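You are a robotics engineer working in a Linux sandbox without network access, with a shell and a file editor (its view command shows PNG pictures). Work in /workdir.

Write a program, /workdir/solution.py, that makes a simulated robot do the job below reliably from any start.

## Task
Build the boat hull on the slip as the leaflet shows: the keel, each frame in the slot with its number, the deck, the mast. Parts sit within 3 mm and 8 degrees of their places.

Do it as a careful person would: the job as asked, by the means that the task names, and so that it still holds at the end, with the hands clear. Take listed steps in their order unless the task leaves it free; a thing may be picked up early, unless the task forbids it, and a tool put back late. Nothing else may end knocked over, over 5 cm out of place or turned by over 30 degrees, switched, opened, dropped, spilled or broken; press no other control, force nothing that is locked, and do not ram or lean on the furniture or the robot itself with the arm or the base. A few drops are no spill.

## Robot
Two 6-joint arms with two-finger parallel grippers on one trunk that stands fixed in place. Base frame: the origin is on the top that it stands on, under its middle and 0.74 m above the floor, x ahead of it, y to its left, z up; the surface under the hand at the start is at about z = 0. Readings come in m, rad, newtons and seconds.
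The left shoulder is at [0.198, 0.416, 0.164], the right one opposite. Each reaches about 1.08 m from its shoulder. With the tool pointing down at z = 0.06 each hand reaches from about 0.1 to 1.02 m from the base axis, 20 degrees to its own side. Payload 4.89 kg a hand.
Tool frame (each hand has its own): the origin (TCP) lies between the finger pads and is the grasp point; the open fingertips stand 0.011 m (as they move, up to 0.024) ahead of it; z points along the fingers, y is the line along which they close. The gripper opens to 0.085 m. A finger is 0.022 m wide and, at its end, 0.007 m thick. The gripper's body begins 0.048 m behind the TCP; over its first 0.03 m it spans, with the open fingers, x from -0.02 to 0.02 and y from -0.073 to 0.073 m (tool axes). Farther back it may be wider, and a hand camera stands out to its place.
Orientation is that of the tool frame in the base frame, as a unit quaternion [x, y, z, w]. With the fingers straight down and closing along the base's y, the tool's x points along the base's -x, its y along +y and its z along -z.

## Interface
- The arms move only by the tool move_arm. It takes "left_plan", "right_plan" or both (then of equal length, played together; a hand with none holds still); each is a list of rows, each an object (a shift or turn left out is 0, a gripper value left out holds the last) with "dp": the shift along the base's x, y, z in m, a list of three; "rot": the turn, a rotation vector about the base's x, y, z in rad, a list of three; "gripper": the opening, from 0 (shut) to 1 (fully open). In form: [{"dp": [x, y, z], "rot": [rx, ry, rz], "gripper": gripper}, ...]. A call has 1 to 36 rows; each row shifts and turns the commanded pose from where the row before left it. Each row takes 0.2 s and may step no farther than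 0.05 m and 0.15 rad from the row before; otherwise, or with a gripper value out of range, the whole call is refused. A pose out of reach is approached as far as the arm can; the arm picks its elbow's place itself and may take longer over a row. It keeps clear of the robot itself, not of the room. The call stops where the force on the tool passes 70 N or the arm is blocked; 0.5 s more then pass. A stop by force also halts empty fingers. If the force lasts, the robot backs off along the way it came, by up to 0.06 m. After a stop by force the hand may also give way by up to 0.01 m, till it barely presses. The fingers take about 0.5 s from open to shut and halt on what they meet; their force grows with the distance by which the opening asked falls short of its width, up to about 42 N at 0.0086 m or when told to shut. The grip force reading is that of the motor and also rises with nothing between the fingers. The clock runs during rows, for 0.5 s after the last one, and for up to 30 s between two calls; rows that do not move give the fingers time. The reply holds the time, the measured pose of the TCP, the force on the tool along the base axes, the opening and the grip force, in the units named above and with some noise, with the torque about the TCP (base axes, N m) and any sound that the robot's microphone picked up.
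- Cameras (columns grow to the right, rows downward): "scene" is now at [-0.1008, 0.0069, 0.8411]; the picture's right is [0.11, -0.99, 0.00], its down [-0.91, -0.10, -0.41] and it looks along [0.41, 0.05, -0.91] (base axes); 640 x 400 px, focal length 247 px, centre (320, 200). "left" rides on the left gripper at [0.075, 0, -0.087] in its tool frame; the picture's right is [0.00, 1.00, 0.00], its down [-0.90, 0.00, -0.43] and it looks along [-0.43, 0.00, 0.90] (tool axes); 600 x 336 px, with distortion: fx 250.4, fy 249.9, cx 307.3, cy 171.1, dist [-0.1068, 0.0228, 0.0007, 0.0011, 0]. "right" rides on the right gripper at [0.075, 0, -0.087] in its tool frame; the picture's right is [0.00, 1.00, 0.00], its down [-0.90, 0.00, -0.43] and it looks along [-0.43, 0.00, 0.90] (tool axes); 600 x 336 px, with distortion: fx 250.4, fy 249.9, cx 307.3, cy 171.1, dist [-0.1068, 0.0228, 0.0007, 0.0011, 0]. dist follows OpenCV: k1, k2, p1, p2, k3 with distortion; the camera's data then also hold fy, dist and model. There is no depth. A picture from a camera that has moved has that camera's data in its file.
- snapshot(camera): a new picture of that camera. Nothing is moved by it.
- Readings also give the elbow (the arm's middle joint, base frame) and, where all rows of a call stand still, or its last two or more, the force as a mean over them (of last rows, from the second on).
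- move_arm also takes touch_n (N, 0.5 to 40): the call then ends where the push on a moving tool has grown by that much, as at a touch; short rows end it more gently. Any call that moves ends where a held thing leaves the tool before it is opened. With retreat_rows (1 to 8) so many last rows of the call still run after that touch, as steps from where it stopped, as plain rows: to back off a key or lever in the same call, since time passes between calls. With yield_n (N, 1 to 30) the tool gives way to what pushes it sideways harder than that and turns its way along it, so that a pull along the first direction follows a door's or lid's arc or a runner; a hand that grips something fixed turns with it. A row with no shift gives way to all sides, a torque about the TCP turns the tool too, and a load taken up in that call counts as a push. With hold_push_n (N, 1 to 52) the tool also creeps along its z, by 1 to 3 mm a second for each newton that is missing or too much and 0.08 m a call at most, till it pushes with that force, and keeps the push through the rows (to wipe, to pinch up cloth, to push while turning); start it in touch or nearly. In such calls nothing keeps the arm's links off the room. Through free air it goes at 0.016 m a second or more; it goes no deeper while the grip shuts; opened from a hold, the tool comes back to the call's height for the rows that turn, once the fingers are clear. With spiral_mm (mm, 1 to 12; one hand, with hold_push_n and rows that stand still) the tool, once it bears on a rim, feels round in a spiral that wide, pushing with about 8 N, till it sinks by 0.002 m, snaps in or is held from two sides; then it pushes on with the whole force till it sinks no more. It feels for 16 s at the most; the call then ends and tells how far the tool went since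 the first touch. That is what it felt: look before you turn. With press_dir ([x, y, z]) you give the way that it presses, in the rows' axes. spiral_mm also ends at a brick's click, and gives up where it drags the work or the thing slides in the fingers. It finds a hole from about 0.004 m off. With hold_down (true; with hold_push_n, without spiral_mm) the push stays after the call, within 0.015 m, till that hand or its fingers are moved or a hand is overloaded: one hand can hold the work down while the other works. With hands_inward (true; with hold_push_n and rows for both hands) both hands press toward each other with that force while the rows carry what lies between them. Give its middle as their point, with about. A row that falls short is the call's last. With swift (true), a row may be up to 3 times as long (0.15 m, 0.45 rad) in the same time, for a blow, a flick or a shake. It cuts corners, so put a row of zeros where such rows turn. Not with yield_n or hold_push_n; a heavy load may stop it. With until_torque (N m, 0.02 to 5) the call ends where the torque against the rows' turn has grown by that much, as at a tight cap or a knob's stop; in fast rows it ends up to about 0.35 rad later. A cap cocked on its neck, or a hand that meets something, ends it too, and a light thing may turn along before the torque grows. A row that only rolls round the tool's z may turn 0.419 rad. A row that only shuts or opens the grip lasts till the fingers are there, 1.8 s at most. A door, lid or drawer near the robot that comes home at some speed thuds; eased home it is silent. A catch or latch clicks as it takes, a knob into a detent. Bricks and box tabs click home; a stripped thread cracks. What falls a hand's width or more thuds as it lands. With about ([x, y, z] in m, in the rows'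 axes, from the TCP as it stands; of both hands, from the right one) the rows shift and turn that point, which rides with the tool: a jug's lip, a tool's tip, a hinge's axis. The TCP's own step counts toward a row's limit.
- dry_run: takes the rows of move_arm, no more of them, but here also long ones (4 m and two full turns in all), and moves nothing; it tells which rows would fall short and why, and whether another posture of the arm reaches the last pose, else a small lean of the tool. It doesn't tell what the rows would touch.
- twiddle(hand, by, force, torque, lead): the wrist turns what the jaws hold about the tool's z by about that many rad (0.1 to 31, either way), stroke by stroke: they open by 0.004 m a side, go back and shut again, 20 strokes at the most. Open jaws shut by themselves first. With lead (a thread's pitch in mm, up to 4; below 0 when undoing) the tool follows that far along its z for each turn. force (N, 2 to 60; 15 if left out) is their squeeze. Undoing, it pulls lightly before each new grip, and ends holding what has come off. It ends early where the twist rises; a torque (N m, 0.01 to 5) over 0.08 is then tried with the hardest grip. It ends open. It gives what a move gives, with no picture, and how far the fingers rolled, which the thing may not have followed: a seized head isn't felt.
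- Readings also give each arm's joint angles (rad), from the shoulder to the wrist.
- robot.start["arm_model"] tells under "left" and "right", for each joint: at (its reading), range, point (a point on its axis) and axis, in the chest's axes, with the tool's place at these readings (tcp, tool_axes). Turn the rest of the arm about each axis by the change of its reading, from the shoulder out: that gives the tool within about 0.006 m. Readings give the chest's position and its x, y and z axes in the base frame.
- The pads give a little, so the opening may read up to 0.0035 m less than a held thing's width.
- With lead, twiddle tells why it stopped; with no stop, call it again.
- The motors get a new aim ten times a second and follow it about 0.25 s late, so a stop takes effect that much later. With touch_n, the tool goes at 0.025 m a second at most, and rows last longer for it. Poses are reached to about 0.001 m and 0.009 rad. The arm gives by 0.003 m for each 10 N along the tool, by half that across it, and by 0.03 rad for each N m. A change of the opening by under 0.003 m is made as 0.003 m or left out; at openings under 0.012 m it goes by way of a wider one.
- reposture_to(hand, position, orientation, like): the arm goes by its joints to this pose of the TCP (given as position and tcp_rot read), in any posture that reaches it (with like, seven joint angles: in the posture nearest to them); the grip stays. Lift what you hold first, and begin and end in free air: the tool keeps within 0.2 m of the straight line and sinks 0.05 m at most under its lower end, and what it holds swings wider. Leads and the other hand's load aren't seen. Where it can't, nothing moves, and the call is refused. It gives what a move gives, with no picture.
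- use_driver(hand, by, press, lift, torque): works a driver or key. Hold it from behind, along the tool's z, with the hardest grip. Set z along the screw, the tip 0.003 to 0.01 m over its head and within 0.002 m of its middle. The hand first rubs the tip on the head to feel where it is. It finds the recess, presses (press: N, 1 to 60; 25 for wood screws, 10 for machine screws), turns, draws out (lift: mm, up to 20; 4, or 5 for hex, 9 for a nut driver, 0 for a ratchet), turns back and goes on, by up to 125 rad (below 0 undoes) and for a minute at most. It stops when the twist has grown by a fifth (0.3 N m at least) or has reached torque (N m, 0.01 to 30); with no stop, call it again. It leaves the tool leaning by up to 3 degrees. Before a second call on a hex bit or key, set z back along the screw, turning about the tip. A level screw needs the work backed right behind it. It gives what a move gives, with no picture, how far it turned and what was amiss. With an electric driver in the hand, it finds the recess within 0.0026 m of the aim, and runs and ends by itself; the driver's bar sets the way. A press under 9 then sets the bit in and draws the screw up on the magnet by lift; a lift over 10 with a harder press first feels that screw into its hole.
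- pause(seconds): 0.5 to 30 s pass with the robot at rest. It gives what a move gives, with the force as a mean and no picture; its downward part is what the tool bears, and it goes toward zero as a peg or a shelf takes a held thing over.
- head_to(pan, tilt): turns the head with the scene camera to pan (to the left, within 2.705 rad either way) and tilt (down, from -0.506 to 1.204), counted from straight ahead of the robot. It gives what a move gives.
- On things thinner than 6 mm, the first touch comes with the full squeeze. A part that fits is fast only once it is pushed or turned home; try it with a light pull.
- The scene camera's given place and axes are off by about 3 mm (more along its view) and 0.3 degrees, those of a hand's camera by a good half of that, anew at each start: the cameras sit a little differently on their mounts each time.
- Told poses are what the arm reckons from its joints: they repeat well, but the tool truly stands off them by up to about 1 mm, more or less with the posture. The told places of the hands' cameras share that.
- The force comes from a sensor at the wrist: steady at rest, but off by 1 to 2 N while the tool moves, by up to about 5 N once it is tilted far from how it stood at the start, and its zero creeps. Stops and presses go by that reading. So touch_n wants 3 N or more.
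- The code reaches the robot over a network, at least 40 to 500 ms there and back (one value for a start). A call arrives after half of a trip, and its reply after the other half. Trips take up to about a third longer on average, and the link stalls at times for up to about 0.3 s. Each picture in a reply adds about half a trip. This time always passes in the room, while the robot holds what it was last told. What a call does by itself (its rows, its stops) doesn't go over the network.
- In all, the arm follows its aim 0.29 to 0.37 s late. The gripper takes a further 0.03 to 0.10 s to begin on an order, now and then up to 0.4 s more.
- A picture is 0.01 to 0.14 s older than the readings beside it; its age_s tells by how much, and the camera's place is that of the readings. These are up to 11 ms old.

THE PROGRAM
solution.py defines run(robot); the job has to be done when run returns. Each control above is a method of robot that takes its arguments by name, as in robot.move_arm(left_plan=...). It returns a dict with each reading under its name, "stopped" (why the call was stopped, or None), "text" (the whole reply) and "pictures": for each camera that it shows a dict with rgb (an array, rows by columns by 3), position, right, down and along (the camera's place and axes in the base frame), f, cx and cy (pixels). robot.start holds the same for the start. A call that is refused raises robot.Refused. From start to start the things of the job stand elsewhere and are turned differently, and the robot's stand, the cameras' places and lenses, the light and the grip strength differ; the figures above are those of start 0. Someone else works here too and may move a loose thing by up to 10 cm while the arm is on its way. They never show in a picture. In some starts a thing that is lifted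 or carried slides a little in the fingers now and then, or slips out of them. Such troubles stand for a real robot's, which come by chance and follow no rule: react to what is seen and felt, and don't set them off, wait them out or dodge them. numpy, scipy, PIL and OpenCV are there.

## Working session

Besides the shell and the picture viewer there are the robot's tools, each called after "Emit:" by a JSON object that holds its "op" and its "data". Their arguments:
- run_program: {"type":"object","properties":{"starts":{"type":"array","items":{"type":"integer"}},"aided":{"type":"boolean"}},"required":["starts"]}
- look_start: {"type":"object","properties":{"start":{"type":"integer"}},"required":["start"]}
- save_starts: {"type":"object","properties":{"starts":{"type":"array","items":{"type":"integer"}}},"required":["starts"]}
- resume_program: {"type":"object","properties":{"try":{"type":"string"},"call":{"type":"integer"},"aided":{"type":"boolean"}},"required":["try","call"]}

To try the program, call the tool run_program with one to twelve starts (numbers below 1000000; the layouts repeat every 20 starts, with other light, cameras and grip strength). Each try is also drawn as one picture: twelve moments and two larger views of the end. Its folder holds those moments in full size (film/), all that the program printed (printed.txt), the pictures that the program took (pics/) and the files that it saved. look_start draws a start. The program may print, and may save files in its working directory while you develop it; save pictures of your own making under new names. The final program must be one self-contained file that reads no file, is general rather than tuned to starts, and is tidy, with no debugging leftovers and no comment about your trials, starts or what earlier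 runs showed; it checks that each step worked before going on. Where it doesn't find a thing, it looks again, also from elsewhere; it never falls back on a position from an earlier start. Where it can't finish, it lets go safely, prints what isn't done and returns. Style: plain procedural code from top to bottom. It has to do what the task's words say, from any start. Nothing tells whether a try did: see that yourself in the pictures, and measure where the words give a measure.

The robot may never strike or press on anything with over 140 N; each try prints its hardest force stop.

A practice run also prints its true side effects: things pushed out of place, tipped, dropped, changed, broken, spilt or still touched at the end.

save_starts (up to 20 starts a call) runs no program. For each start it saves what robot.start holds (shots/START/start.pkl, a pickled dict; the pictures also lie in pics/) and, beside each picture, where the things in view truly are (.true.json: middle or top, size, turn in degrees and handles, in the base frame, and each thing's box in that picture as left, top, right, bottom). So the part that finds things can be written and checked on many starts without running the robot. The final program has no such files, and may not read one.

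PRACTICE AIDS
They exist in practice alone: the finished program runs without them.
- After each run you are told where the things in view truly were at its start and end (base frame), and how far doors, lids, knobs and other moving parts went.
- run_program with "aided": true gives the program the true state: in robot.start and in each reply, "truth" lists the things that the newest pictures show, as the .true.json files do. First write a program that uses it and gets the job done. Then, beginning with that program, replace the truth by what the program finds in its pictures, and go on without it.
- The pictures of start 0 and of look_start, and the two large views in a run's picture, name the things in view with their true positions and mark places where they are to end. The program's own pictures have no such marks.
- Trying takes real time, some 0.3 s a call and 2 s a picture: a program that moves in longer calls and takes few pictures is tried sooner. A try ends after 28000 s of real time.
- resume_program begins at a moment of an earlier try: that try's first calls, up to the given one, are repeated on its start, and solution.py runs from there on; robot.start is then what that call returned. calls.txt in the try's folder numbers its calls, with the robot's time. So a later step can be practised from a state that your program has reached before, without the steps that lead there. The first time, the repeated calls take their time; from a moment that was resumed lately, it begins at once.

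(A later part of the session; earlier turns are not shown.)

```bash
cd /workdir; wc runs/009_start8/log.txt; cut -c1-220 runs/009_start8/log.txt | head -250
```

```text
  460  9829 54979 runs/009_start8/log.txt
  21.6 #22 p6    candidate slip [0.329 0.075 0.025] [7.600e-01 2.707e+03] off(-0.7 0.4 0.3 tilt 0/0)
  21.6 #22 p6    candidate slip [0.33  0.075 0.025] [6.10e-01 2.82e+03] off(-0.1 0.1 0.1 tilt 0/0)
  21.6 #22 p6    candidate rack [0.361 0.373 0.017] [8.000e-01 1.332e+03] off(-0.4 0.8 0.6 tilt 0/0)
  21.6 #22 p6    candidate board [ 0.337 -0.225  0.018] [8.500e-01 1.264e+03] off(1.5 1.1 0.7 tilt 0/0)
  21.6 #22 p6    candidate board [ 0.338 -0.226  0.017] [6.00e-01 1.21e+03] off(2.4 -0.4 0.3 tilt 0/0)
  21.6 #22 p6    candidate board [ 0.339 -0.222  0.017] [3.600e-01 1.181e+03] off(2.6 3.6 0.1 tilt 0/0)
  21.6 #22 p6    candidate board [ 0.43  -0.273  0.017] [2.700e-01 1.164e+03] off(94.2 -46.8 0.0 tilt 0/0)
  21.6 #22 p6    candidate board [ 0.431 -0.262  0.017] [2.500e-01 1.161e+03] off(94.6 -36.5 -0.0 tilt 0/0)
  21.6 #22 p6    candidate deck [ 0.389 -0.339  0.022] [  0.98 783.  ] off(2.9 2.1 2.6 tilt 4/4)
  21.6 #22 p6    candidate deck [ 0.389 -0.337  0.001] [  1.16 525.  ] off(2.7 3.9 -17.9 tilt 176/4)
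  21.6 #22 p6    candidate deck [ 0.389 -0.339  0.022] [  0.98 786.  ] off(2.6 2.4 2.9 tilt 4/4)
  21.6 #22 p6    candidate deck [ 0.389 -0.339  0.021] [  0.98 781.  ] off(2.9 2.1 2.5 tilt 4/4)
  21.6 #22 p6    candidate deck [ 0.389 -0.339  0.022] [  0.98 788.  ] off(2.5 2.4 2.7 tilt 4/4)
  21.6 #22 p6    candidate deck [ 0.368 -0.319  0.018] [5.6e-01 5.9e+02] off(-17.8 21.9 -1.5 tilt 6/4)
  21.6 #22 p6 room [-0.61  0.71] [0.58, 0.57, 0.59, 0.61, 0.64, 0.73, 0.73, 0.72, 0.51, 0.51, 0.52, 0.52, 0.52, 0.52, 0.53, 0.69, 0.73, 0.73, 0.73, 0.64, 0.64, 0.61]
  76.0 #51 p14 mount {'left': [0.6, -0.3, 1.0, -0.8, 0.1, -1.5], 'right': [0.1, -1.0, 0.8, 2.6, -2.5, 0.7]}
  76.0 #51 p14 frames
 [[0.35 0.69 0.52 0.59 0.68]
 [0.39 0.49 0.65 0.66 1.03]
 [0.57 0.41 0.65 0.43 0.66]
 [0.46 0.44 0.8  0.55 0.85]
 [0.38 0.56 0.56 0.9  0.76]]
  76.0 #51 p14    candidate deck [ 0.387 -0.338 -0.001] [   1.14 1000.  ] off(1.1 2.5 -20.0 tilt 176/4)
  76.0 #51 p14    candidate deck [ 0.387 -0.34   0.02 ] [9.500e-01 1.561e+03] off(1.2 1.1 1.0 tilt 4/4)
  76.0 #51 p14    candidate deck [ 0.356 -0.313  0.021] [7.10e-01 1.57e+03] off(-29.9 28.5 2.2 tilt 4/4)
  76.0 #51 p14    candidate deck [ 0.355 -0.312  0.021] [7.100e-01 1.585e+03] off(-30.7 29.3 2.5 tilt 4/4)
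  76.0 #51 p14    candidate deck [ 0.354 -0.31   0.021] [7.100e-01 1.585e+03] off(-32.0 30.6 2.3 tilt 4/4)
  76.0 #51 p14 stock [('slip', 'off(0.2 2.3 1.0 tilt 0/0)'), ('rack', 'off(-1.3 -0.7 0.3 tilt 0/0)'), ('board', 'off(0.8 1.0 0.3 tilt 0/0)'), ('keel', 'off(0.6 0.9 -0.1 tilt 0/0)'), ('mast', 'off(0.3 0.8 0.1 tilt 0/0)'),
  76.0 #51 p14 == keel attempt 0 hand None lost []
  76.0 #51 p14    seat error keel [ 137.9 -187.5   -3.7] [-0.1 -0.  38. ]
  76.0 #51 p14 takes 44 options 32
  76.0 #51 p14 take keel right cost 0.0 [ 0.305 -0.16   0.058] [ 0.  0. -1.]
  95.3 #55 p15    before grip {'keel': [0.99, 281.0], 'board': [0.95, 203.0], 'mast': [0.86, 56.0]} off(0.9 0.7 0.7 tilt 0/0)
 101.0 #58 p15    shut on 0.0061 for 0.006
 102.8 #59 p15 == keel attempt 1 hand right lost []
 110.4 #67 p18    held {'keel': [0.97, 605.0], 'slip': [0.87, 990.0]} off(0.2 2.3 1.4 tilt 0/0) rel(-0.4 -0.1 0.7)
 110.4 #67 p18    line up [-1.8  2.  20.2] [ 0.1  -0.02  0.37]
 113.0 #70 p20    held {'keel': [0.97, 591.0], 'slip': [0.89, 928.0]} off(0.4 2.5 0.7 tilt 0/0) rel(-0.3 -0.1 0.3)
 113.0 #70 p20    line up [ 0.1 -0.5 -0.2] [-0.16  0.15  0.16]
 116.5 #73 p22    held {'keel': [0.86, 475.0], 'slip': [0.83, 715.0]} off(0.6 2.0 0.2 tilt 1/0) rel(-0.0 -0.4 -0.1)
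 116.5 #73 p22    seat error keel [-0.1  0.3  0.4] [ 0.3 -0.5  0.5]
 120.7 #77 p24    let go {'keel': [0.9, 591.0], 'slip': [0.85, 867.0]} off(1.1 1.7 -0.3 tilt 0/0) rel(-0.2 -0.8 -0.7)
 120.7 #77 p24    seat error keel [ 0.1 -0.2 -0.1] [ 0.2 -0.1 -0. ]
 120.7 #77 p24 == frame 1 attempt 0 hand None lost []
 120.7 #77 p24    seat error frame 1 [272.7 194.  -21.1] [-0.1 -0.1 24.2]
 120.7 #77 p24 takes 58 options 49
 120.7 #77 p24 take frame 1 left cost 0.3 [0.404 0.361 0.075] [ 0.  0. -1.]
 132.8 #83 p25    before grip {'frame 1': [0.65, 64.0], 'rack': [0.84, 629.0], 'frame 2': [0.96, 128.0], 'frame 3': [0.93, 92.0], 'frame 4': [0.76, 87.0], 'frame 5': [0.86, 97.0]} off(-0.4 -0.3 0.4 tilt 0/0)
 138.5 #86 p25    shut on 0.0061 for 0.006
 140.5 #87 p25 == frame 1 attempt 1 hand left lost []
 149.0 #95 p28    held {'frame 1': [0.94, 130.0], 'slip': [0.9, 986.0], 'keel': [0.96, 631.0]} off(-0.2 -0.5 0.8 tilt 0/0) rel(0.3 0.1 0.5)
 149.0 #95 p28    line up [ 3.2  0.4 15.2] [-0.03 -0.17  0.06]
 151.3 #98 p30    held {'frame 1': [0.89, 125.0], 'slip': [0.88, 969.0], 'keel': [0.96, 622.0]} off(-0.4 0.1 1.0 tilt 0/0) rel(0.4 1.1 0.4)
 151.3 #98 p30    line up [ 1. -0. -1.] [ 0.11 -0.08  0.29]
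 153.2 #101 p32    held {'frame 1': [0.9, 126.0], 'slip': [0.89, 958.0], 'keel': [0.95, 613.0]} off(-0.4 0.2 1.1 tilt 0/0) rel(0.5 1.3 0.3)
 153.2 #101 p32    line up [-0.1  0.2 -0.1] [ 0.12 -0.25  0.39]
 156.8 #104 p34    held {'frame 1': [0.78, 76.0], 'slip': [0.89, 918.0], 'keel': [0.97, 597.0]} off(-0.8 1.0 2.3 tilt 2/0) rel(0.3 1.1 1.2)
 156.8 #104 p34    seat error frame 1 [1.1 0.  0.7] [ 0.2 -2.2  0.7]
 161.0 #108 p36    let go {'frame 1': [0.95, 124.0], 'slip': [0.88, 977.0], 'keel': [0.96, 640.0]} off(-0.8 0.7 1.3 tilt 2/0) rel(-0.1 1.8 0.2)
 161.0 #108 p36    seat error frame 1 [ 0.6  0.1 -0.2] [ 0.3 -2.2  0.4]
 161.0 #108 p36 == frame 2 attempt 0 hand None lost []
 161.0 #108 p36    seat error frame 2 [219.9 275.  -20.6] [-0.1 -0.5 24.4]
 161.0 #108 p36 takes 62 options 52
 161.0 #108 p36 take frame 2 left cost 0.1 [0.266 0.366 0.064] [ 0.    0.01 -1.  ]
 170.8 #114 p37    before grip {'frame 2': [0.87, 86.0], 'rack': [0.83, 744.0], 'frame 3': [1.04, 178.0], 'frame 4': [0.68, 82.0], 'frame 5': [0.77, 47.0]} off(-0.0 -0.4 0.9 tilt 0/0)
 176.6 #117 p37    shut on 0.0061 for 0.006
 178.6 #118 p37 == frame 2 attempt 1 hand left lost []
 187.2 #126 p40    held {'frame 2': [0.91, 141.0], 'slip': [0.9, 880.0], 'keel': [0.95, 556.0], 'frame 1': [0.91, 143.0]} off(-0.3 -0.4 1.2 tilt 3/2) rel(0.5 0.8 0.1)
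 187.2 #126 p40    line up [-1.5 -0.7 19.7] [-0.61  2.37  0.19]
 189.8 #129 p42    held {'frame 2': [0.91, 123.0], 'slip': [0.91, 910.0], 'keel': [0.95, 585.0], 'frame 1': [0.88, 133.0]} off(-0.9 -0.4 1.2 tilt 1/0) rel(0.0 0.8 0.1)
 189.8 #129 p42    line up [ 0.4  0.8 -0.3] [ 0.58 -0.22  1.05]
 191.9 #132 p44    held {'frame 2': [0.92, 103.0], 'slip': [0.91, 911.0], 'keel': [0.96, 586.0], 'frame 1': [0.86, 135.0]} off(-0.8 0.7 1.1 tilt 1/0) rel(0.2 1.9 -0.0)
 191.9 #132 p44    line up [ 0.6  1.  -0.4] [ 1.2  -0.29  0.31]
 193.8 #135 p46    held {'frame 2': [0.93, 112.0], 'slip': [0.9, 935.0], 'keel': [0.95, 594.0], 'frame 1': [0.88, 137.0]} off(-1.3 0.4 1.0 tilt 0/1) rel(-0.4 1.6 -0.2)
 193.8 #135 p46    line up [ 0.5 -0.2  0.4] [-0.13 -0.09 -0.16]
 197.6 #136 p46 STOP stopped in row 4 (left hand): the force on the tool changed by as much as was asked; the commanded pose now li [[0.0, 0.2, 1.3]]
 197.6 #138 p48    held {'frame 2': [0.84, 49.0], 'slip': [0.88, 884.0], 'keel': [0.96, 508.0], 'frame 1': [0.78, 110.0]} off(-0.7 1.1 1.1 tilt 0/1) rel(0.6 1.8 -0.1)
 197.6 #138 p48    seat error frame 2 [ 1.4  0.6 -0.6] [-0.  -0.2 -0.1]
 201.3 #142 p50    let go {'frame 2': [0.96, 131.0], 'slip': [0.89, 934.0], 'keel': [0.96, 547.0], 'frame 1': [0.81, 132.0]} off(-0.6 -0.4 1.5 tilt 0/0) rel(0.3 -0.3 0.1)
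 201.3 #142 p50    seat error frame 2 [ 0.3  0.1 -0.3] [-0.1  0.  -1.2]
 201.3 #142 p50 == frame 3 attempt 0 hand None lost []
 201.3 #142 p50    seat error frame 3 [296.1  62.5 -20.4] [-0.2 -0.1 24.1]
 201.3 #142 p50 takes 56 options 46
 201.3 #142 p50 take frame 3 left cost 0.1 [0.456 0.376 0.065] [ 0.  0. -1.]
 211.0 #148 p51    before grip {'frame 3': [0.97, 121.0], 'rack': [0.92, 808.0], 'frame 4': [0.89, 153.0], 'frame 5': [0.87, 127.0]} off(-0.1 -1.0 1.6 tilt 0/0)
 216.8 #151 p51    shut on 0.0061 for 0.006
 218.6 #152 p51 == frame 3 attempt 1 hand left lost []
 226.6 #160 p54    held {'frame 3': [1.01, 232.0], 'slip': [0.9, 803.0], 'keel': [0.89, 587.0], 'frame 1': [0.89, 198.0], 'frame 2': [0.97, 237.0]} off(-1.0 -0.7 1.6 tilt 0/0) rel(-0.6 -0.6 0.3)
 226.6 #160 p54    line up [-0.8  1.4 19.8] [0.27 0.04 0.09]
 229.1 #163 p56    held {'frame 3': [0.97, 227.0], 'slip': [0.89, 726.0], 'keel': [0.92, 658.0], 'frame 1': [0.87, 213.0], 'frame 2': [0.98, 252.0]} off(-1.4 -0.4 1.8 tilt 1/0) rel(-0.9 -0.4 0.5)
 229.1 #163 p56    line up [ 0.5  0.1 -0. ] [ 0.38 -0.05  0.19]
 232.8 #164 p56 STOP stopped in row 4 (left hand): the force on the tool changed by as much as was asked; the commanded pose now li [[0.3, 0.2, 0.6]]
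 232.8 #166 p58    held {'frame 3': [0.9, 184.0], 'slip': [0.9, 773.0], 'keel': [0.94, 806.0], 'frame 1': [0.86, 288.0], 'frame 2': [0.89, 251.0]} off(-1.0 0.4 1.4 tilt 1/1) rel(-0.4 0.2 0.1)
 232.8 #166 p58    seat error frame 3 [ 0.6  0.6 -0.4] [1.1 0.3 0.2]
 236.6 #170 p60    let go {'frame 3': [1.03, 213.0], 'slip': [0.88, 759.0], 'keel': [0.92, 688.0], 'frame 1': [0.87, 209.0], 'frame 2': [0.94, 249.0]} off(-1.3 0.2 1.2 tilt 1/0) rel(-0.8 0.0 0.0)
 236.6 #170 p60    seat error frame 3 [ 0.3  0.8 -0.5] [ 1.2 -0.1 -0. ]
 236.6 #170 p60 == frame 4 attempt 0 hand None lost []
 236.6 #170 p60    seat error frame 4 [257.8 102.4 -19.6] [-0.3 -0.3 24.3]
 236.6 #170 p60 takes 60 options 60
 236.6 #170 p60 take frame 4 left cost 0.0 [0.364 0.388 0.065] [ 0.  0. -1.]
 246.0 #176 p61    before grip {'frame 4': [0.89, 105.0], 'rack': [0.94, 1000.0], 'frame 5': [0.9, 98.0]} off(-0.2 -0.7 1.5 tilt 0/0)
 251.8 #179 p61    shut on 0.0061 for 0.006
 253.7 #180 p61 == frame 4 attempt 1 hand left lost []
 261.8 #188 p64    held {'frame 4': [0.98, 207.0], 'slip': [0.85, 582.0], 'keel': [0.9, 487.0], 'frame 1': [0.91, 190.0], 'frame 2': [0.91, 263.0], 'frame 3': [1.0, 271.0]} off(-1.2 0.6 1.4 tilt 1/0) rel(-0.8 0.4 0.2)
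 261.8 #188 p64    line up [-0.4  1.2 20.6] [ 0.47 -0.17 -0.09]
 264.4 #191 p66    held {'frame 4': [0.96, 198.0], 'slip': [0.88, 620.0], 'keel': [0.89, 482.0], 'frame 1': [0.91, 207.0], 'frame 2': [0.93, 286.0], 'frame 3': [1.0, 269.0]} off(-1.1 0.3 2.1 tilt 0/0) rel(-0.6 0.2 0.8)
 264.4 #191 p66    line up [-0.  -0.1 -0.9] [ 0.15  0.13 -0.08]
 268.1 #192 p66 STOP stopped in row 4 (left hand): the force on the tool changed by as much as was asked; the commanded pose now li [[0.2, -0.2, 0.3]]
 268.1 #194 p68    held {'frame 4': [0.89, 143.0], 'slip': [0.9, 626.0], 'keel': [0.89, 552.0], 'frame 1': [0.84, 177.0], 'frame 2': [0.94, 368.0], 'frame 3': [0.86, 260.0]} off(-1.3 -0.5 1.5 tilt 0/1) rel(-0.8 -0.3 -0.0
 268.1 #194 p68    seat error frame 4 [ 0.5  0.3 -0.6] [ 0.3  0.2 -0.1]
 271.9 #198 p70    let go {'frame 4': [1.0, 179.0], 'slip': [0.88, 592.0], 'keel': [0.91, 533.0], 'frame 1': [0.93, 200.0], 'frame 2': [0.92, 277.0], 'frame 3': [0.94, 271.0]} off(-0.7 -0.4 1.3 tilt 0/0) rel(-0.1 -0.5 0.
 271.9 #198 p70    seat error frame 4 [ 0.1  0.4 -0.6] [0.1 0.  0.3]
 271.9 #198 p70 == frame 5 attempt 0 hand None lost []
 271.9 #198 p70    seat error frame 5 [239.5 100.1 -20.3] [-0.3 -0.1 24.1]
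 271.9 #198 p70 takes 68 options 52
 271.9 #198 p70 take frame 5 left cost 0.1 [0.321 0.404 0.065] [ 0.  0. -1.]
 281.1 #204 p71    before grip {'frame 5': [0.89, 81.0], 'rack': [0.98, 1062.0]} off(-0.4 -2.2 1.6 tilt 0/0)
 286.9 #207 p71    shut on 0.0061 for 0.006
 288.9 #208 p71 == frame 5 attempt 1 hand left lost []
 296.7 #216 p74    held {'frame 5': [0.96, 177.0], 'slip': [0.88, 505.0], 'keel': [0.83, 394.0], 'frame 1': [0.92, 108.0], 'frame 2': [0.96, 235.0], 'frame 3': [0.93, 322.0], 'frame 4': [1.01, 254.0]} off(-1.0 -0.3 2.0 t
 296.7 #216 p74    line up [ 0.8  1.2 20.1] [ 0.24  0.58 -0.89]
 299.4 #219 p76    held {'frame 5': [0.93, 168.0], 'slip': [0.89, 453.0], 'keel': [0.81, 338.0], 'frame 1': [0.85, 92.0], 'frame 2': [0.95, 249.0], 'frame 3': [0.93, 344.0], 'frame 4': [0.99, 265.0]} off(-1.4 0.2 2.2 til
 299.4 #219 p76    line up [-0.6  0.1 -0. ] [-0.43  0.42 -0.21]
 303.2 #220 p76 STOP stopped in row 4 (left hand): the force on the tool changed by as much as was asked; the commanded pose now li [[0.1, 0.3, 0.9]]
 303.2 #222 p78    held {'frame 5': [0.82, 130.0], 'slip': [0.91, 448.0], 'keel': [0.83, 431.0], 'frame 1': [0.0, 0.0], 'frame 2': [0.91, 191.0], 'frame 3': [0.92, 443.0], 'frame 4': [0.94, 266.0]} off(-0.4 0.2 2.3 tilt 
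 303.2 #222 p78    seat error frame 5 [ 1.9  0.1 -0.1] [-0.2 -0.5 -0.3]
 306.9 #226 p80    let go {'frame 5': [0.94, 149.0], 'slip': [0.88, 466.0], 'keel': [0.83, 366.0], 'frame 1': [0.85, 105.0], 'frame 2': [0.95, 247.0], 'frame 3': [0.92, 339.0], 'frame 4': [0.98, 261.0]} off(-0.7 0.2 1.5 
 306.9 #226 p80    seat error frame 5 [ 0.6  0.4 -0.8] [-0.3 -0.3  0.5]
 306.9 #226 p80 == deck attempt 0 hand None lost []
 306.9 #226 p80    seat error deck [ 283.9 -300.5 -101.6] [-177.     9.     3.3]
 306.9 #226 p80 takes 0 options 0
 306.9 #226 p80 == deck attempt 1 hand None lost ['deck']
 306.9 #226 p80 no way left [0.4  0.36 0.33] start room 0.011 goal room 0.030
 306.9 #226 p80 no way left [0.45 0.25 0.38] start room 0.011 goal room 0.030
 332.4 #248 p86    candidate slip [0.33  0.077 0.026] [8.800e-01 1.576e+03] off(-0.3 1.7 0.9 tilt 1/0)
 332.4 #248 p86    candidate rack [0.36  0.374 0.018] [9.60e-01 1.71e+03] off(-1.1 1.5 1.8 tilt 0/0)
 332.4 #248 p86    candidate board [ 0.336 -0.225  0.017] [9.400e-01 1.348e+03] off(0.4 1.1 0.4 tilt 0/0)
 332.4 #248 p86    check keel [  0.89 711.  ]
 332.4 #248 p86    check frame 1 [  0.9 292. ]
 332.4 #248 p86    check frame 2 [  0.9 399. ]
 332.4 #248 p86    check frame 3 [  0.94 410.  ]
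 332.4 #248 p86    check frame 4 [  0.9 274. ]
 332.4 #248 p86    check frame 5 [  0.9 170. ]
 332.4 #248 p86    check deck [  1.16 542.  ]
 332.4 #248 p86    check mast [  1.03 122.  ]
 332.4 #248 p86    candidate deck [ 0.387 -0.338 -0.001] [  1.16 541.  ] off(0.7 2.9 -19.8 tilt 176/4)
 332.4 #248 p86    candidate deck [ 0.387 -0.339  0.02 ] [  0.97 796.  ] off(0.7 1.6 1.3 tilt 4/4)
 332.4 #248 p86    candidate deck [ 0.356 -0.312  0.022] [7.60e-01 8.25e+02] off(-30.4 29.4 3.0 tilt 4/4)
 332.4 #248 p86    candidate deck [ 0.357 -0.313  0.022] [7.60e-01 8.11e+02] off(-29.4 28.4 3.1 tilt 4/4)
 332.4 #248 p86    candidate deck [ 0.355 -0.31   0.023] [7.50e-01 8.22e+02] off(-31.1 30.6 3.6 tilt 4/4)
 332.4 #248 p86    candidate deck [ 0.387 -0.338 -0.   ] [  1.16 544.  ] off(0.5 3.2 -19.4 tilt 176/4)
 332.4 #248 p86    candidate deck [ 0.36  -0.316  0.021] [6.90e-01 8.23e+02] off(-25.9 24.5 2.5 tilt 4/4)
 348.2 #252 p86 MOVED deck [0.386, -0.341, 0.019] -42.0 -> [0.411, -0.351, 0.019] -35.0 4
 348.2 #252 p86 MOVED mast [0.213, -0.31, 0.099] -88.0 -> [0.241, -0.345, 0.099] -77.0 5
 348.2 #252 p86 MOVED board [0.336, -0.226, 0.017] -88.0 -> [0.348, -0.243, 0.017] -81.0 0
 356.9 #259 p89    candidate deck [ 0.397 -0.342 -0.001] [7.00e-01 7.94e+02] off(-13.9 8.9 -19.8 tilt 176/4)
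 356.9 #259 p89    candidate deck [ 0.411 -0.351  0.021] [9.900e-01 1.188e+03] off(0.2 -0.2 1.7 tilt 4/4)
< truncated lines 160-164 >
 356.9 #259 p89 takes 28 options 19
 356.9 #259 p89 take deck left cost 0.0 [ 0.391 -0.338  0.038] [-0.01  0.06 -1.  ]
 364.4 #261 p89 no way left [ 0.391 -0.341  0.088] start room 0.030 goal room -0.038
 364.4 #261 p89 take deck right cost 0.0 [ 0.391 -0.338  0.038] [-0.01  0.06 -1.  ]
 370.3 #265 p90    before grip {'deck': [0.93, 369.0]} off(-0.8 -0.5 1.8 tilt 3/4)
 376.8 #268 p90    shut on 0.0397 for 0.04
 378.3 #269 p90 == deck attempt 3 hand right lost []
 388.4 #277 p93    held {'deck': [0.79, 639.0], 'slip': [0.67, 419.0], 'keel': [0.93, 206.0], 'frame 1': [0.7, 49.0], 'frame 2': [0.62, 34.0], 'frame 3': [0.68, 42.0], 'frame 4': [0.6, 42.0], 'frame 5': [0.59, 42.0]} off
 388.4 #277 p93    line up [-1.8 -2.  17. ] [ 0.    0.53 -0.08]
 391.0 #280 p95    held {'deck': [0.78, 650.0], 'slip': [0.66, 419.0], 'keel': [0.86, 98.0], 'frame 1': [0.56, 34.0], 'frame 2': [0.59, 25.0], 'frame 3': [0.63, 34.0], 'frame 4': [0.56, 34.0], 'frame 5': [0.52, 34.0]} of
 391.0 #280 p95    line up [ 3.7 -1.2 -0.1] [ 1.28  0.67 -0.55]
 393.0 #283 p97    held {'deck': [0.76, 644.0], 'slip': [0.64, 419.0], 'keel': [0.86, 93.0], 'frame 1': [0.55, 34.0], 'frame 2': [0.57, 24.0], 'frame 3': [0.62, 34.0], 'frame 4': [0.54, 32.0], 'frame 5': [0.48, 32.0]} of
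 393.0 #283 p97    line up [ 0.4  0.1 -0.2] [-0.15  0.06 -0.16]
 395.4 #284 p97 STOP stopped in row 3 (right hand): the force on the tool changed by as much as was asked; the commanded pose now l [[0.1, 0.0, 0.7]]
 395.4 #286 p99    held {'deck': [0.78, 643.0], 'slip': [0.66, 419.0], 'keel': [0.77, 55.0], 'frame 1': [0.52, 29.0], 'frame 2': [0.46, 20.0], 'frame 3': [0.59, 29.0], 'frame 4': [0.53, 27.0], 'frame 5': [0.51, 29.0]} of
 395.4 #286 p99    seat error deck [-0.1  0.3  5.7] [-0.2  0.5 -0. ]
 397.7 #289 p101    held {'deck': [0.79, 655.0], 'slip': [0.67, 419.0], 'keel': [0.88, 141.0], 'frame 1': [0.6, 39.0], 'frame 2': [0.58, 28.0], 'frame 3': [0.65, 36.0], 'frame 4': [0.58, 36.0], 'frame 5': [0.56, 36.0]} o
 397.7 #289 p101    line up [-0.1 -0.1  7.3] [-0.13  0.58  0.03]
 399.8 #292 p103    held {'deck': [0.78, 646.0], 'slip': [0.65, 419.0], 'keel': [0.86, 93.0], 'frame 1': [0.54, 34.0], 'frame 2': [0.54, 24.0], 'frame 3': [0.63, 33.0], 'frame 4': [0.56, 32.0], 'frame 5': [0.53, 33.0]} o
 399.8 #292 p103    line up [0.  0.3 0.4] [-0.36 -0.14  0.05]
 402.2 #293 p103 STOP stopped in row 3 (right hand): the force on the tool changed by as much as was asked; the commanded pose now l [[0.1, -0.4, 0.9]]
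 402.2 #295 p105    held {'deck': [0.78, 641.0], 'slip': [0.64, 417.0], 'keel': [0.77, 53.0], 'frame 1': [0.49, 28.0], 'frame 2': [0.46, 21.0], 'frame 3': [0.56, 29.0], 'frame 4': [0.49, 28.0], 'frame 5': [0.46, 27.0]} o
 402.2 #295 p105    seat error deck [-0.3  0.7  6.1] [-0.3  0.5  0.1]
 404.5 #297 p105 dry left [0.325 0.012 0.34 ] left hand would fall short: row 4, 5, 6, 7, 8, 9, 10, 11, 12, 13, 14, 15, 16, 17, 18, 19 (row 4: the arm would meet the other arm; short by 0.008 m and 0.122 rad; no clear po
 404.5 #298 p105 dry left [0.325 0.012 0.34 ] left hand would fall short: row 14, 15, 16, 17, 18, 19 (row 14: the arm would meet the other arm; short by 0.006 m and 0.314 rad; no clear posture reaches the last pose from 
 404.5 #299 p105 dry left [0.325 0.012 0.34 ] left hand would fall short: row 6, 7, 8, 9, 10, 11, 12, 13, 14, 15, 16, 17, 18, 19 (row 6: the arm would meet the other arm; short by 0.009 m and 0.209 rad; no clear posture 
 404.5 #300 p105 dry left [0.325 0.012 0.34 ] left hand would fall short: row 12, 13, 14, 15, 16, 17, 18, 19 (row 12: the arm would meet the other arm; short by 0.013 m and 0.209 rad; no clear posture reaches the last po
 404.5 #300 p105 no way left [0.325 0.012 0.34 ] start room 0.030 goal room 0.029
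 408.5 #305 p108    held {'deck': [0.76, 642.0], 'slip': [0.67, 246.0], 'keel': [0.66, 44.0], 'frame 1': [0.33, 13.0], 'frame 2': [0.49, 21.0], 'frame 3': [0.46, 31.0], 'frame 4': [0.52, 42.0], 'frame 5': [0.59, 41.0]} o
 408.5 #305 p108    line up [2.7 1.6 6.8] [-1.52  0.31  0.49]
 410.7 #308 p110    held {'deck': [0.75, 635.0], 'slip': [0.67, 249.0], 'keel': [0.66, 25.0], 'frame 1': [0.38, 15.0], 'frame 2': [0.48, 21.0], 'frame 3': [0.44, 28.0], 'frame 4': [0.5, 37.0], 'frame 5': [0.53, 38.0]} of
 410.7 #308 p110    line up [0.5 0.1 0.4] [-0.26  0.04  0.12]
 413.1 #309 p110 STOP stopped in row 3 (right hand): the force on the tool changed by as much as was asked; the commanded pose now l [[0.6, -0.7, 0.7]]
 413.1 #311 p112    held {'deck': [0.91, 622.0], 'slip': [0.65, 226.0], 'keel': [0.44, 9.0], 'frame 1': [0.3, 11.0], 'frame 2': [0.47, 16.0], 'frame 3': [0.41, 24.0], 'frame 4': [0.42, 25.0], 'frame 5': [0.52, 28.0]} off
 413.1 #311 p112    held {'deck': [0.9, 621.0], 'slip': [0.66, 222.0], 'keel': [0.51, 34.0], 'frame 1': [0.36, 12.0], 'frame 2': [0.45, 16.0], 'frame 3': [0.42, 24.0], 'frame 4': [0.44, 25.0], 'frame 5': [0.5, 28.0]} off
 415.9 #314 p114    held {'deck': [0.77, 639.0], 'slip': [0.68, 246.0], 'keel': [0.71, 39.0], 'frame 1': [0.39, 15.0], 'frame 2': [0.51, 22.0], 'frame 3': [0.44, 32.0], 'frame 4': [0.48, 41.0], 'frame 5': [0.57, 41.0]} o
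 415.9 #314 p114    line up [0.8 0.7 6.3] [-0.77  0.14  0.33]
 417.9 #317 p116    held {'deck': [0.77, 637.0], 'slip': [0.69, 246.0], 'keel': [0.65, 24.0], 'frame 1': [0.41, 15.0], 'frame 2': [0.51, 21.0], 'frame 3': [0.46, 28.0], 'frame 4': [0.51, 37.0], 'frame 5': [0.57, 37.0]} o
 417.9 #317 p116    line up [-0.1  0.3  0.5] [-0.26 -0.09 -0.1 ]
 420.4 #318 p116 STOP stopped in row 3 (right hand): the force on the tool changed by as much as was asked; the commanded pose now l [[0.7, -0.8, 1.0]]
 420.4 #320 p118    held {'deck': [0.79, 645.0], 'slip': [0.66, 228.0], 'keel': [0.41, 9.0], 'frame 1': [0.35, 9.0], 'frame 2': [0.44, 14.0], 'frame 3': [0.39, 21.0], 'frame 4': [0.44, 25.0], 'frame 5': [0.52, 28.0]} off
 420.4 #320 p118    held {'deck': [0.9, 628.0], 'slip': [0.67, 217.0], 'keel': [0.47, 12.0], 'frame 1': [0.44, 12.0], 'frame 2': [0.46, 17.0], 'frame 3': [0.41, 22.0], 'frame 4': [0.44, 24.0], 'frame 5': [0.52, 26.0]} of
 423.3 #322 p118 dry left [0.325 0.012 0.34 ] left hand would fall short: row 6, 7, 8, 9, 10, 11, 12, 13, 14, 15, 16, 17, 18, 19 (row 6: the arm would meet the other arm; short by 0.004 m and 0.14 rad; no clear posture r
 423.3 #323 p118 dry left [0.325 0.012 0.34 ] left hand would fall short: row 6, 7, 8, 9, 10, 11, 12, 13, 14, 15, 16, 17, 18, 19 (row 6: the arm would meet the other arm; short by 0.007 m and 0.227 rad; no clear posture 
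 423.3 #324 p118 dry left [0.325 0.012 0.34 ] left hand would fall short: row 7, 8, 9, 10, 11, 12, 13, 14, 15, 16, 17, 18, 19 (row 7: the arm would meet the other arm; short by 0.004 m and 0.314 rad; no clear posture rea
 423.3 #325 p118 dry left [0.325 0.012 0.34 ] left hand would fall short: row 7, 8, 9, 10, 11, 12, 13, 14, 15, 16, 17, 18, 19 (row 7: the arm would meet the other arm; short by 0.002 m and 0.07 rad; no clear posture reac
 423.3 #325 p118 no way left [0.325 0.012 0.34 ] start room 0.023 goal room 0.020
 423.3 #326 p118 dry left [ 0.32  -0.015  0.393] left hand would fall short: row 6, 7, 8, 9, 10, 11, 12, 13, 14, 15, 16, 17, 18, 19 (row 6: the arm would meet the other arm; short by 0.004 m and 0.122 rad; no clear postu
 423.3 #327 p118 dry left [ 0.32  -0.015  0.393] left hand would fall short: row 5, 6, 7, 8, 9, 10, 11, 12, 13, 14, 15, 16, 17, 18, 19 (row 5: the arm would meet the other arm; short by 0.006 m and 0.052 rad; no clear po
 423.3 #328 p118 dry left [ 0.32  -0.015  0.393] left hand would fall short: row 6, 7, 8, 9, 10, 11, 12, 13, 14, 15, 16, 17, 18, 19 (row 6: the arm would meet the other arm; short by 0.001 m and 0.087 rad; no clear postu
 423.3 #329 p118 dry left [ 0.32  -0.015  0.393] left hand would fall short: row 7, 8, 9, 10, 11, 12, 13, 14, 15, 16, 17, 18, 19 (row 7: the arm would meet the other arm; short by 0.008 m and 0.209 rad; no clear posture 
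 423.3 #329 p118 no way left [ 0.32  -0.015  0.393] start room 0.023 goal room 0.030
 423.3 #330 p118 dry left [ 0.291 -0.004  0.393] left hand would fall short: row 7, 8, 9, 10, 11, 12, 13, 14, 15, 16, 17, 18, 19 (row 7: the arm would meet the other arm; short by 0.007 m and 0.175 rad; no clear posture 
 423.3 #331 p118 dry left [ 0.291 -0.004  0.393] left hand would fall short: row 6, 7, 8, 9, 10, 11, 12, 13, 14, 15, 16, 17, 18, 19 (row 6: the arm would meet the other arm; short by 0.003 m and 0.087 rad; no clear postu
 423.3 #332 p118 dry left [ 0.291 -0.004  0.393] left hand would fall short: row 6, 7, 8, 9, 10, 11, 12, 13, 14, 15, 16, 17, 18, 19 (row 6: the arm would meet the other arm; short by 0.001 m and 0.087 rad; no clear postu
 423.3 #333 p118 dry left [ 0.291 -0.004  0.393] left hand would fall short: row 7, 8, 9, 10, 11, 12, 13, 14, 15, 16, 17, 18, 19 (row 7: the arm would meet the other arm; short by 0.004 m and 0.105 rad; no clear posture 
 423.3 #333 p118 no way left [ 0.291 -0.004  0.393] start room 0.023 goal room 0.030
 423.3 #334 p118 dry left [ 0.248 -0.001  0.318] left hand would fall short: row 8, 9, 10, 11, 12, 13, 14, 15, 16, 17, 18, 19 (row 8: the arm would meet the other arm; short by 0.007 m and 0.157 rad; no clear posture rea
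 423.3 #335 p118 dry left [ 0.248 -0.001  0.318] left hand would fall short: row 5, 6, 7, 8, 9, 10, 11, 12, 13, 14, 15, 16, 17, 18, 19 (row 5: the arm would meet the other arm; short by 0.016 m and 0.209 rad; no clear po
 423.3 #336 p118 dry left [ 0.248 -0.001  0.318] left hand would fall short: row 7, 8, 9, 10, 11, 12, 13, 14, 15, 16, 17, 18, 19 (row 7: the arm would meet the other arm; short by 0.004 m and 0.209 rad; no clear posture 
 423.3 #337 p118 dry left [ 0.248 -0.001  0.318] left hand would fall short: row 6, 7, 8, 9, 10, 11, 12, 13, 14, 15, 16, 17, 18, 19 (row 6: the arm would meet the other arm; short by 0.004 m and 0.175 rad; no clear postu
 423.3 #337 p118 no way left [ 0.248 -0.001  0.318] start room 0.023 goal room 0.030
 423.3 #338 p118 dry left [0.346 0.012 0.34 ] left hand would fall short: row 6, 7, 8, 9, 10, 11, 12, 13, 14, 15, 16, 17, 18, 19 (row 6: the arm would meet the other arm; short by 0.001 m and 0.122 rad; no clear posture 
 423.3 #339 p118 dry left [0.346 0.012 0.34 ] left hand would fall short: row 6, 7, 8, 9, 10, 11, 12, 13, 14, 15, 16, 17, 18, 19 (row 6: the arm would meet the other arm; short by 0.006 m and 0.192 rad; no clear posture 
 423.3 #340 p118 dry left [0.346 0.012 0.34 ] left hand would fall short: row 5, 6, 7, 8, 9, 10, 11, 12, 13, 14, 15, 16, 17, 18, 19 (row 5: the arm would meet the other arm; short by 0.004 m and 0.157 rad; no clear postu
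 423.3 #341 p118 dry left [0.346 0.012 0.34 ] left hand would fall short: row 7, 8, 9, 10, 11, 12, 13, 14, 15, 16, 17, 18, 19 (row 7: the arm would meet the other arm; short by 0.002 m and 0.175 rad; no clear posture rea
 423.3 #341 p118 no way left [0.346 0.012 0.34 ] start room 0.023 goal room 0.022
 423.3 #342 p118 dry left [ 0.362 -0.079  0.363] left hand would fall short: row 6, 7, 8, 9, 10, 11, 12, 13, 14, 15, 16, 17, 18, 19 (row 6: the arm would meet the other arm; short by 0.011 m and 0.244 rad; no clear postu
 423.3 #343 p118 dry left [ 0.362 -0.079  0.363] left hand would fall short: row 4, 5, 6, 7, 8, 9, 10, 11, 12, 13, 14, 15, 16, 17, 18, 19 (row 4: the arm would meet the other arm; short by 0.016 m and 0.105 rad; no clear
 423.3 #344 p118 dry left [ 0.362 -0.079  0.363] left hand would fall short: row 6, 7, 8, 9, 10, 11, 12, 13, 14, 15, 16, 17, 18, 19 (row 6: the arm would meet the other arm; short by 0.004 m and 0.209 rad; no clear postu
 423.3 #345 p118 dry left [ 0.362 -0.079  0.363] left hand would fall short: row 6, 7, 8, 9, 10, 11, 12, 13, 14, 15, 16, 17, 18, 19 (row 6: the arm would meet the other arm; short by 0.011 m and 0.244 rad; no clear postu
 423.3 #345 p118 no way left [ 0.362 -0.079  0.363] start room 0.023 goal room 0.030
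 423.3 #346 p118 dry left [0.376 0.002 0.28 ] left hand would fall short: row 5, 6, 7, 8, 9, 10, 11, 12, 13, 14, 15, 16, 17, 18, 19 (row 5: the arm would meet the other arm; short by 0.002 m and 0.052 rad; no clear postu
 423.3 #347 p118 dry left [0.376 0.002 0.28 ] left hand would fall short: row 5, 6, 7, 8, 9, 10, 11, 12, 13, 14, 15, 16, 17, 18, 19 (row 5: the arm would meet the other arm; short by 0.01 m and 0.297 rad; no clear postur
 423.3 #348 p118 dry left [0.376 0.002 0.28 ] left hand would fall short: row 13, 14, 15, 16, 17, 18, 19 (row 13: the arm would meet the other arm; short by 0.001 m and 0.07 rad; no clear posture reaches the last pose fr
 423.3 #349 p118 dry left [0.376 0.002 0.28 ] left hand would fall short: row 17, 18, 19 (row 17: the arm would meet the other arm; short by 0.012 m and 0.157 rad; no clear posture reaches the last pose from here)
 423.3 #349 p118 no way left [0.376 0.002 0.28 ] start room 0.023 goal room 0.018
 433.6 #354 p121    held {'deck': [0.9, 635.0], 'slip': [0.75, 186.0], 'keel': [0.71, 38.0], 'frame 1': [0.42, 10.0], 'frame 2': [0.47, 19.0], 'frame 3': [0.69, 28.0], 'frame 4': [0.63, 42.0], 'frame 5': [0.62, 43.0]} of
 433.6 #354 p121    line up [-5.2  3.3  9.9] [ 0.85 -0.16 -0.31]
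 435.8 #357 p123    held {'deck': [0.88, 634.0], 'slip': [0.72, 185.0], 'keel': [0.35, 10.0], 'frame 1': [0.0, 0.0], 'frame 2': [0.4, 12.0], 'frame 3': [0.59, 23.0], 'frame 4': [0.56, 33.0], 'frame 5': [0.52, 34.0]} off(
 435.8 #357 p123    held {'deck': [0.9, 628.0], 'slip': [0.72, 185.0], 'keel': [0.31, 14.0], 'frame 1': [0.0, 0.0], 'frame 2': [0.36, 9.0], 'frame 3': [0.59, 22.0], 'frame 4': [0.54, 31.0], 'frame 5': [0.52, 34.0]} off(-
 438.4 #359 p123 dry left [0.4  0.36 0.33] left hand would fall short: row 3, 4, 5, 6, 7, 8, 9, 10, 11, 12, 13 (row 3: the arm would meet the other arm; short by 0.035 m and 0.0 rad; another posture of the arm reaches th
 438.4 #360 p123 dry left [0.4  0.36 0.33] left hand would fall short: row 2, 3, 4, 5, 6, 7, 8, 9, 10, 11, 12, 13, 14, 15, 16, 17, 18, 19 (row 2: the arm would meet the other arm; short by 0.018 m and 0.0 rad; another po
 438.4 #361 p123 dry left [0.4  0.36 0.33] left hand would fall short: row 3, 4, 5, 6, 7, 8, 13, 14, 15, 16, 17 (row 3: the arm would meet the other arm; short by 0.035 m and 0.0 rad; another posture of the arm reaches t
 438.4 #362 p123 dry left [0.4  0.36 0.33] left hand would fall short: row 2, 3, 4, 5, 6, 7, 8, 9, 10, 11, 12, 13 (row 2: the arm would meet the other arm; short by 0.02 m and 0.0 rad; another posture of the arm reaches 
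 438.4 #362 p123 no way left [0.4  0.36 0.33] start room 0.025 goal room 0.030
 438.4 #363 p123 dry left [0.45 0.25 0.38] left hand would fall short: row 3, 4, 5, 6, 7, 8, 9, 10, 11, 12, 13, 14, 15, 16, 17, 18 (row 3: the arm would meet the other arm; short by 0.018 m and 0.0 rad; another posture o
 438.4 #364 p123 dry left [0.45 0.25 0.38] left hand would fall short: row 2, 3, 4, 5, 6, 7, 8, 9, 10, 11, 12, 13, 14, 15, 16, 17, 18, 19 (row 2: the arm would meet the other arm; short by 0.018 m and 0.0 rad; another po
```

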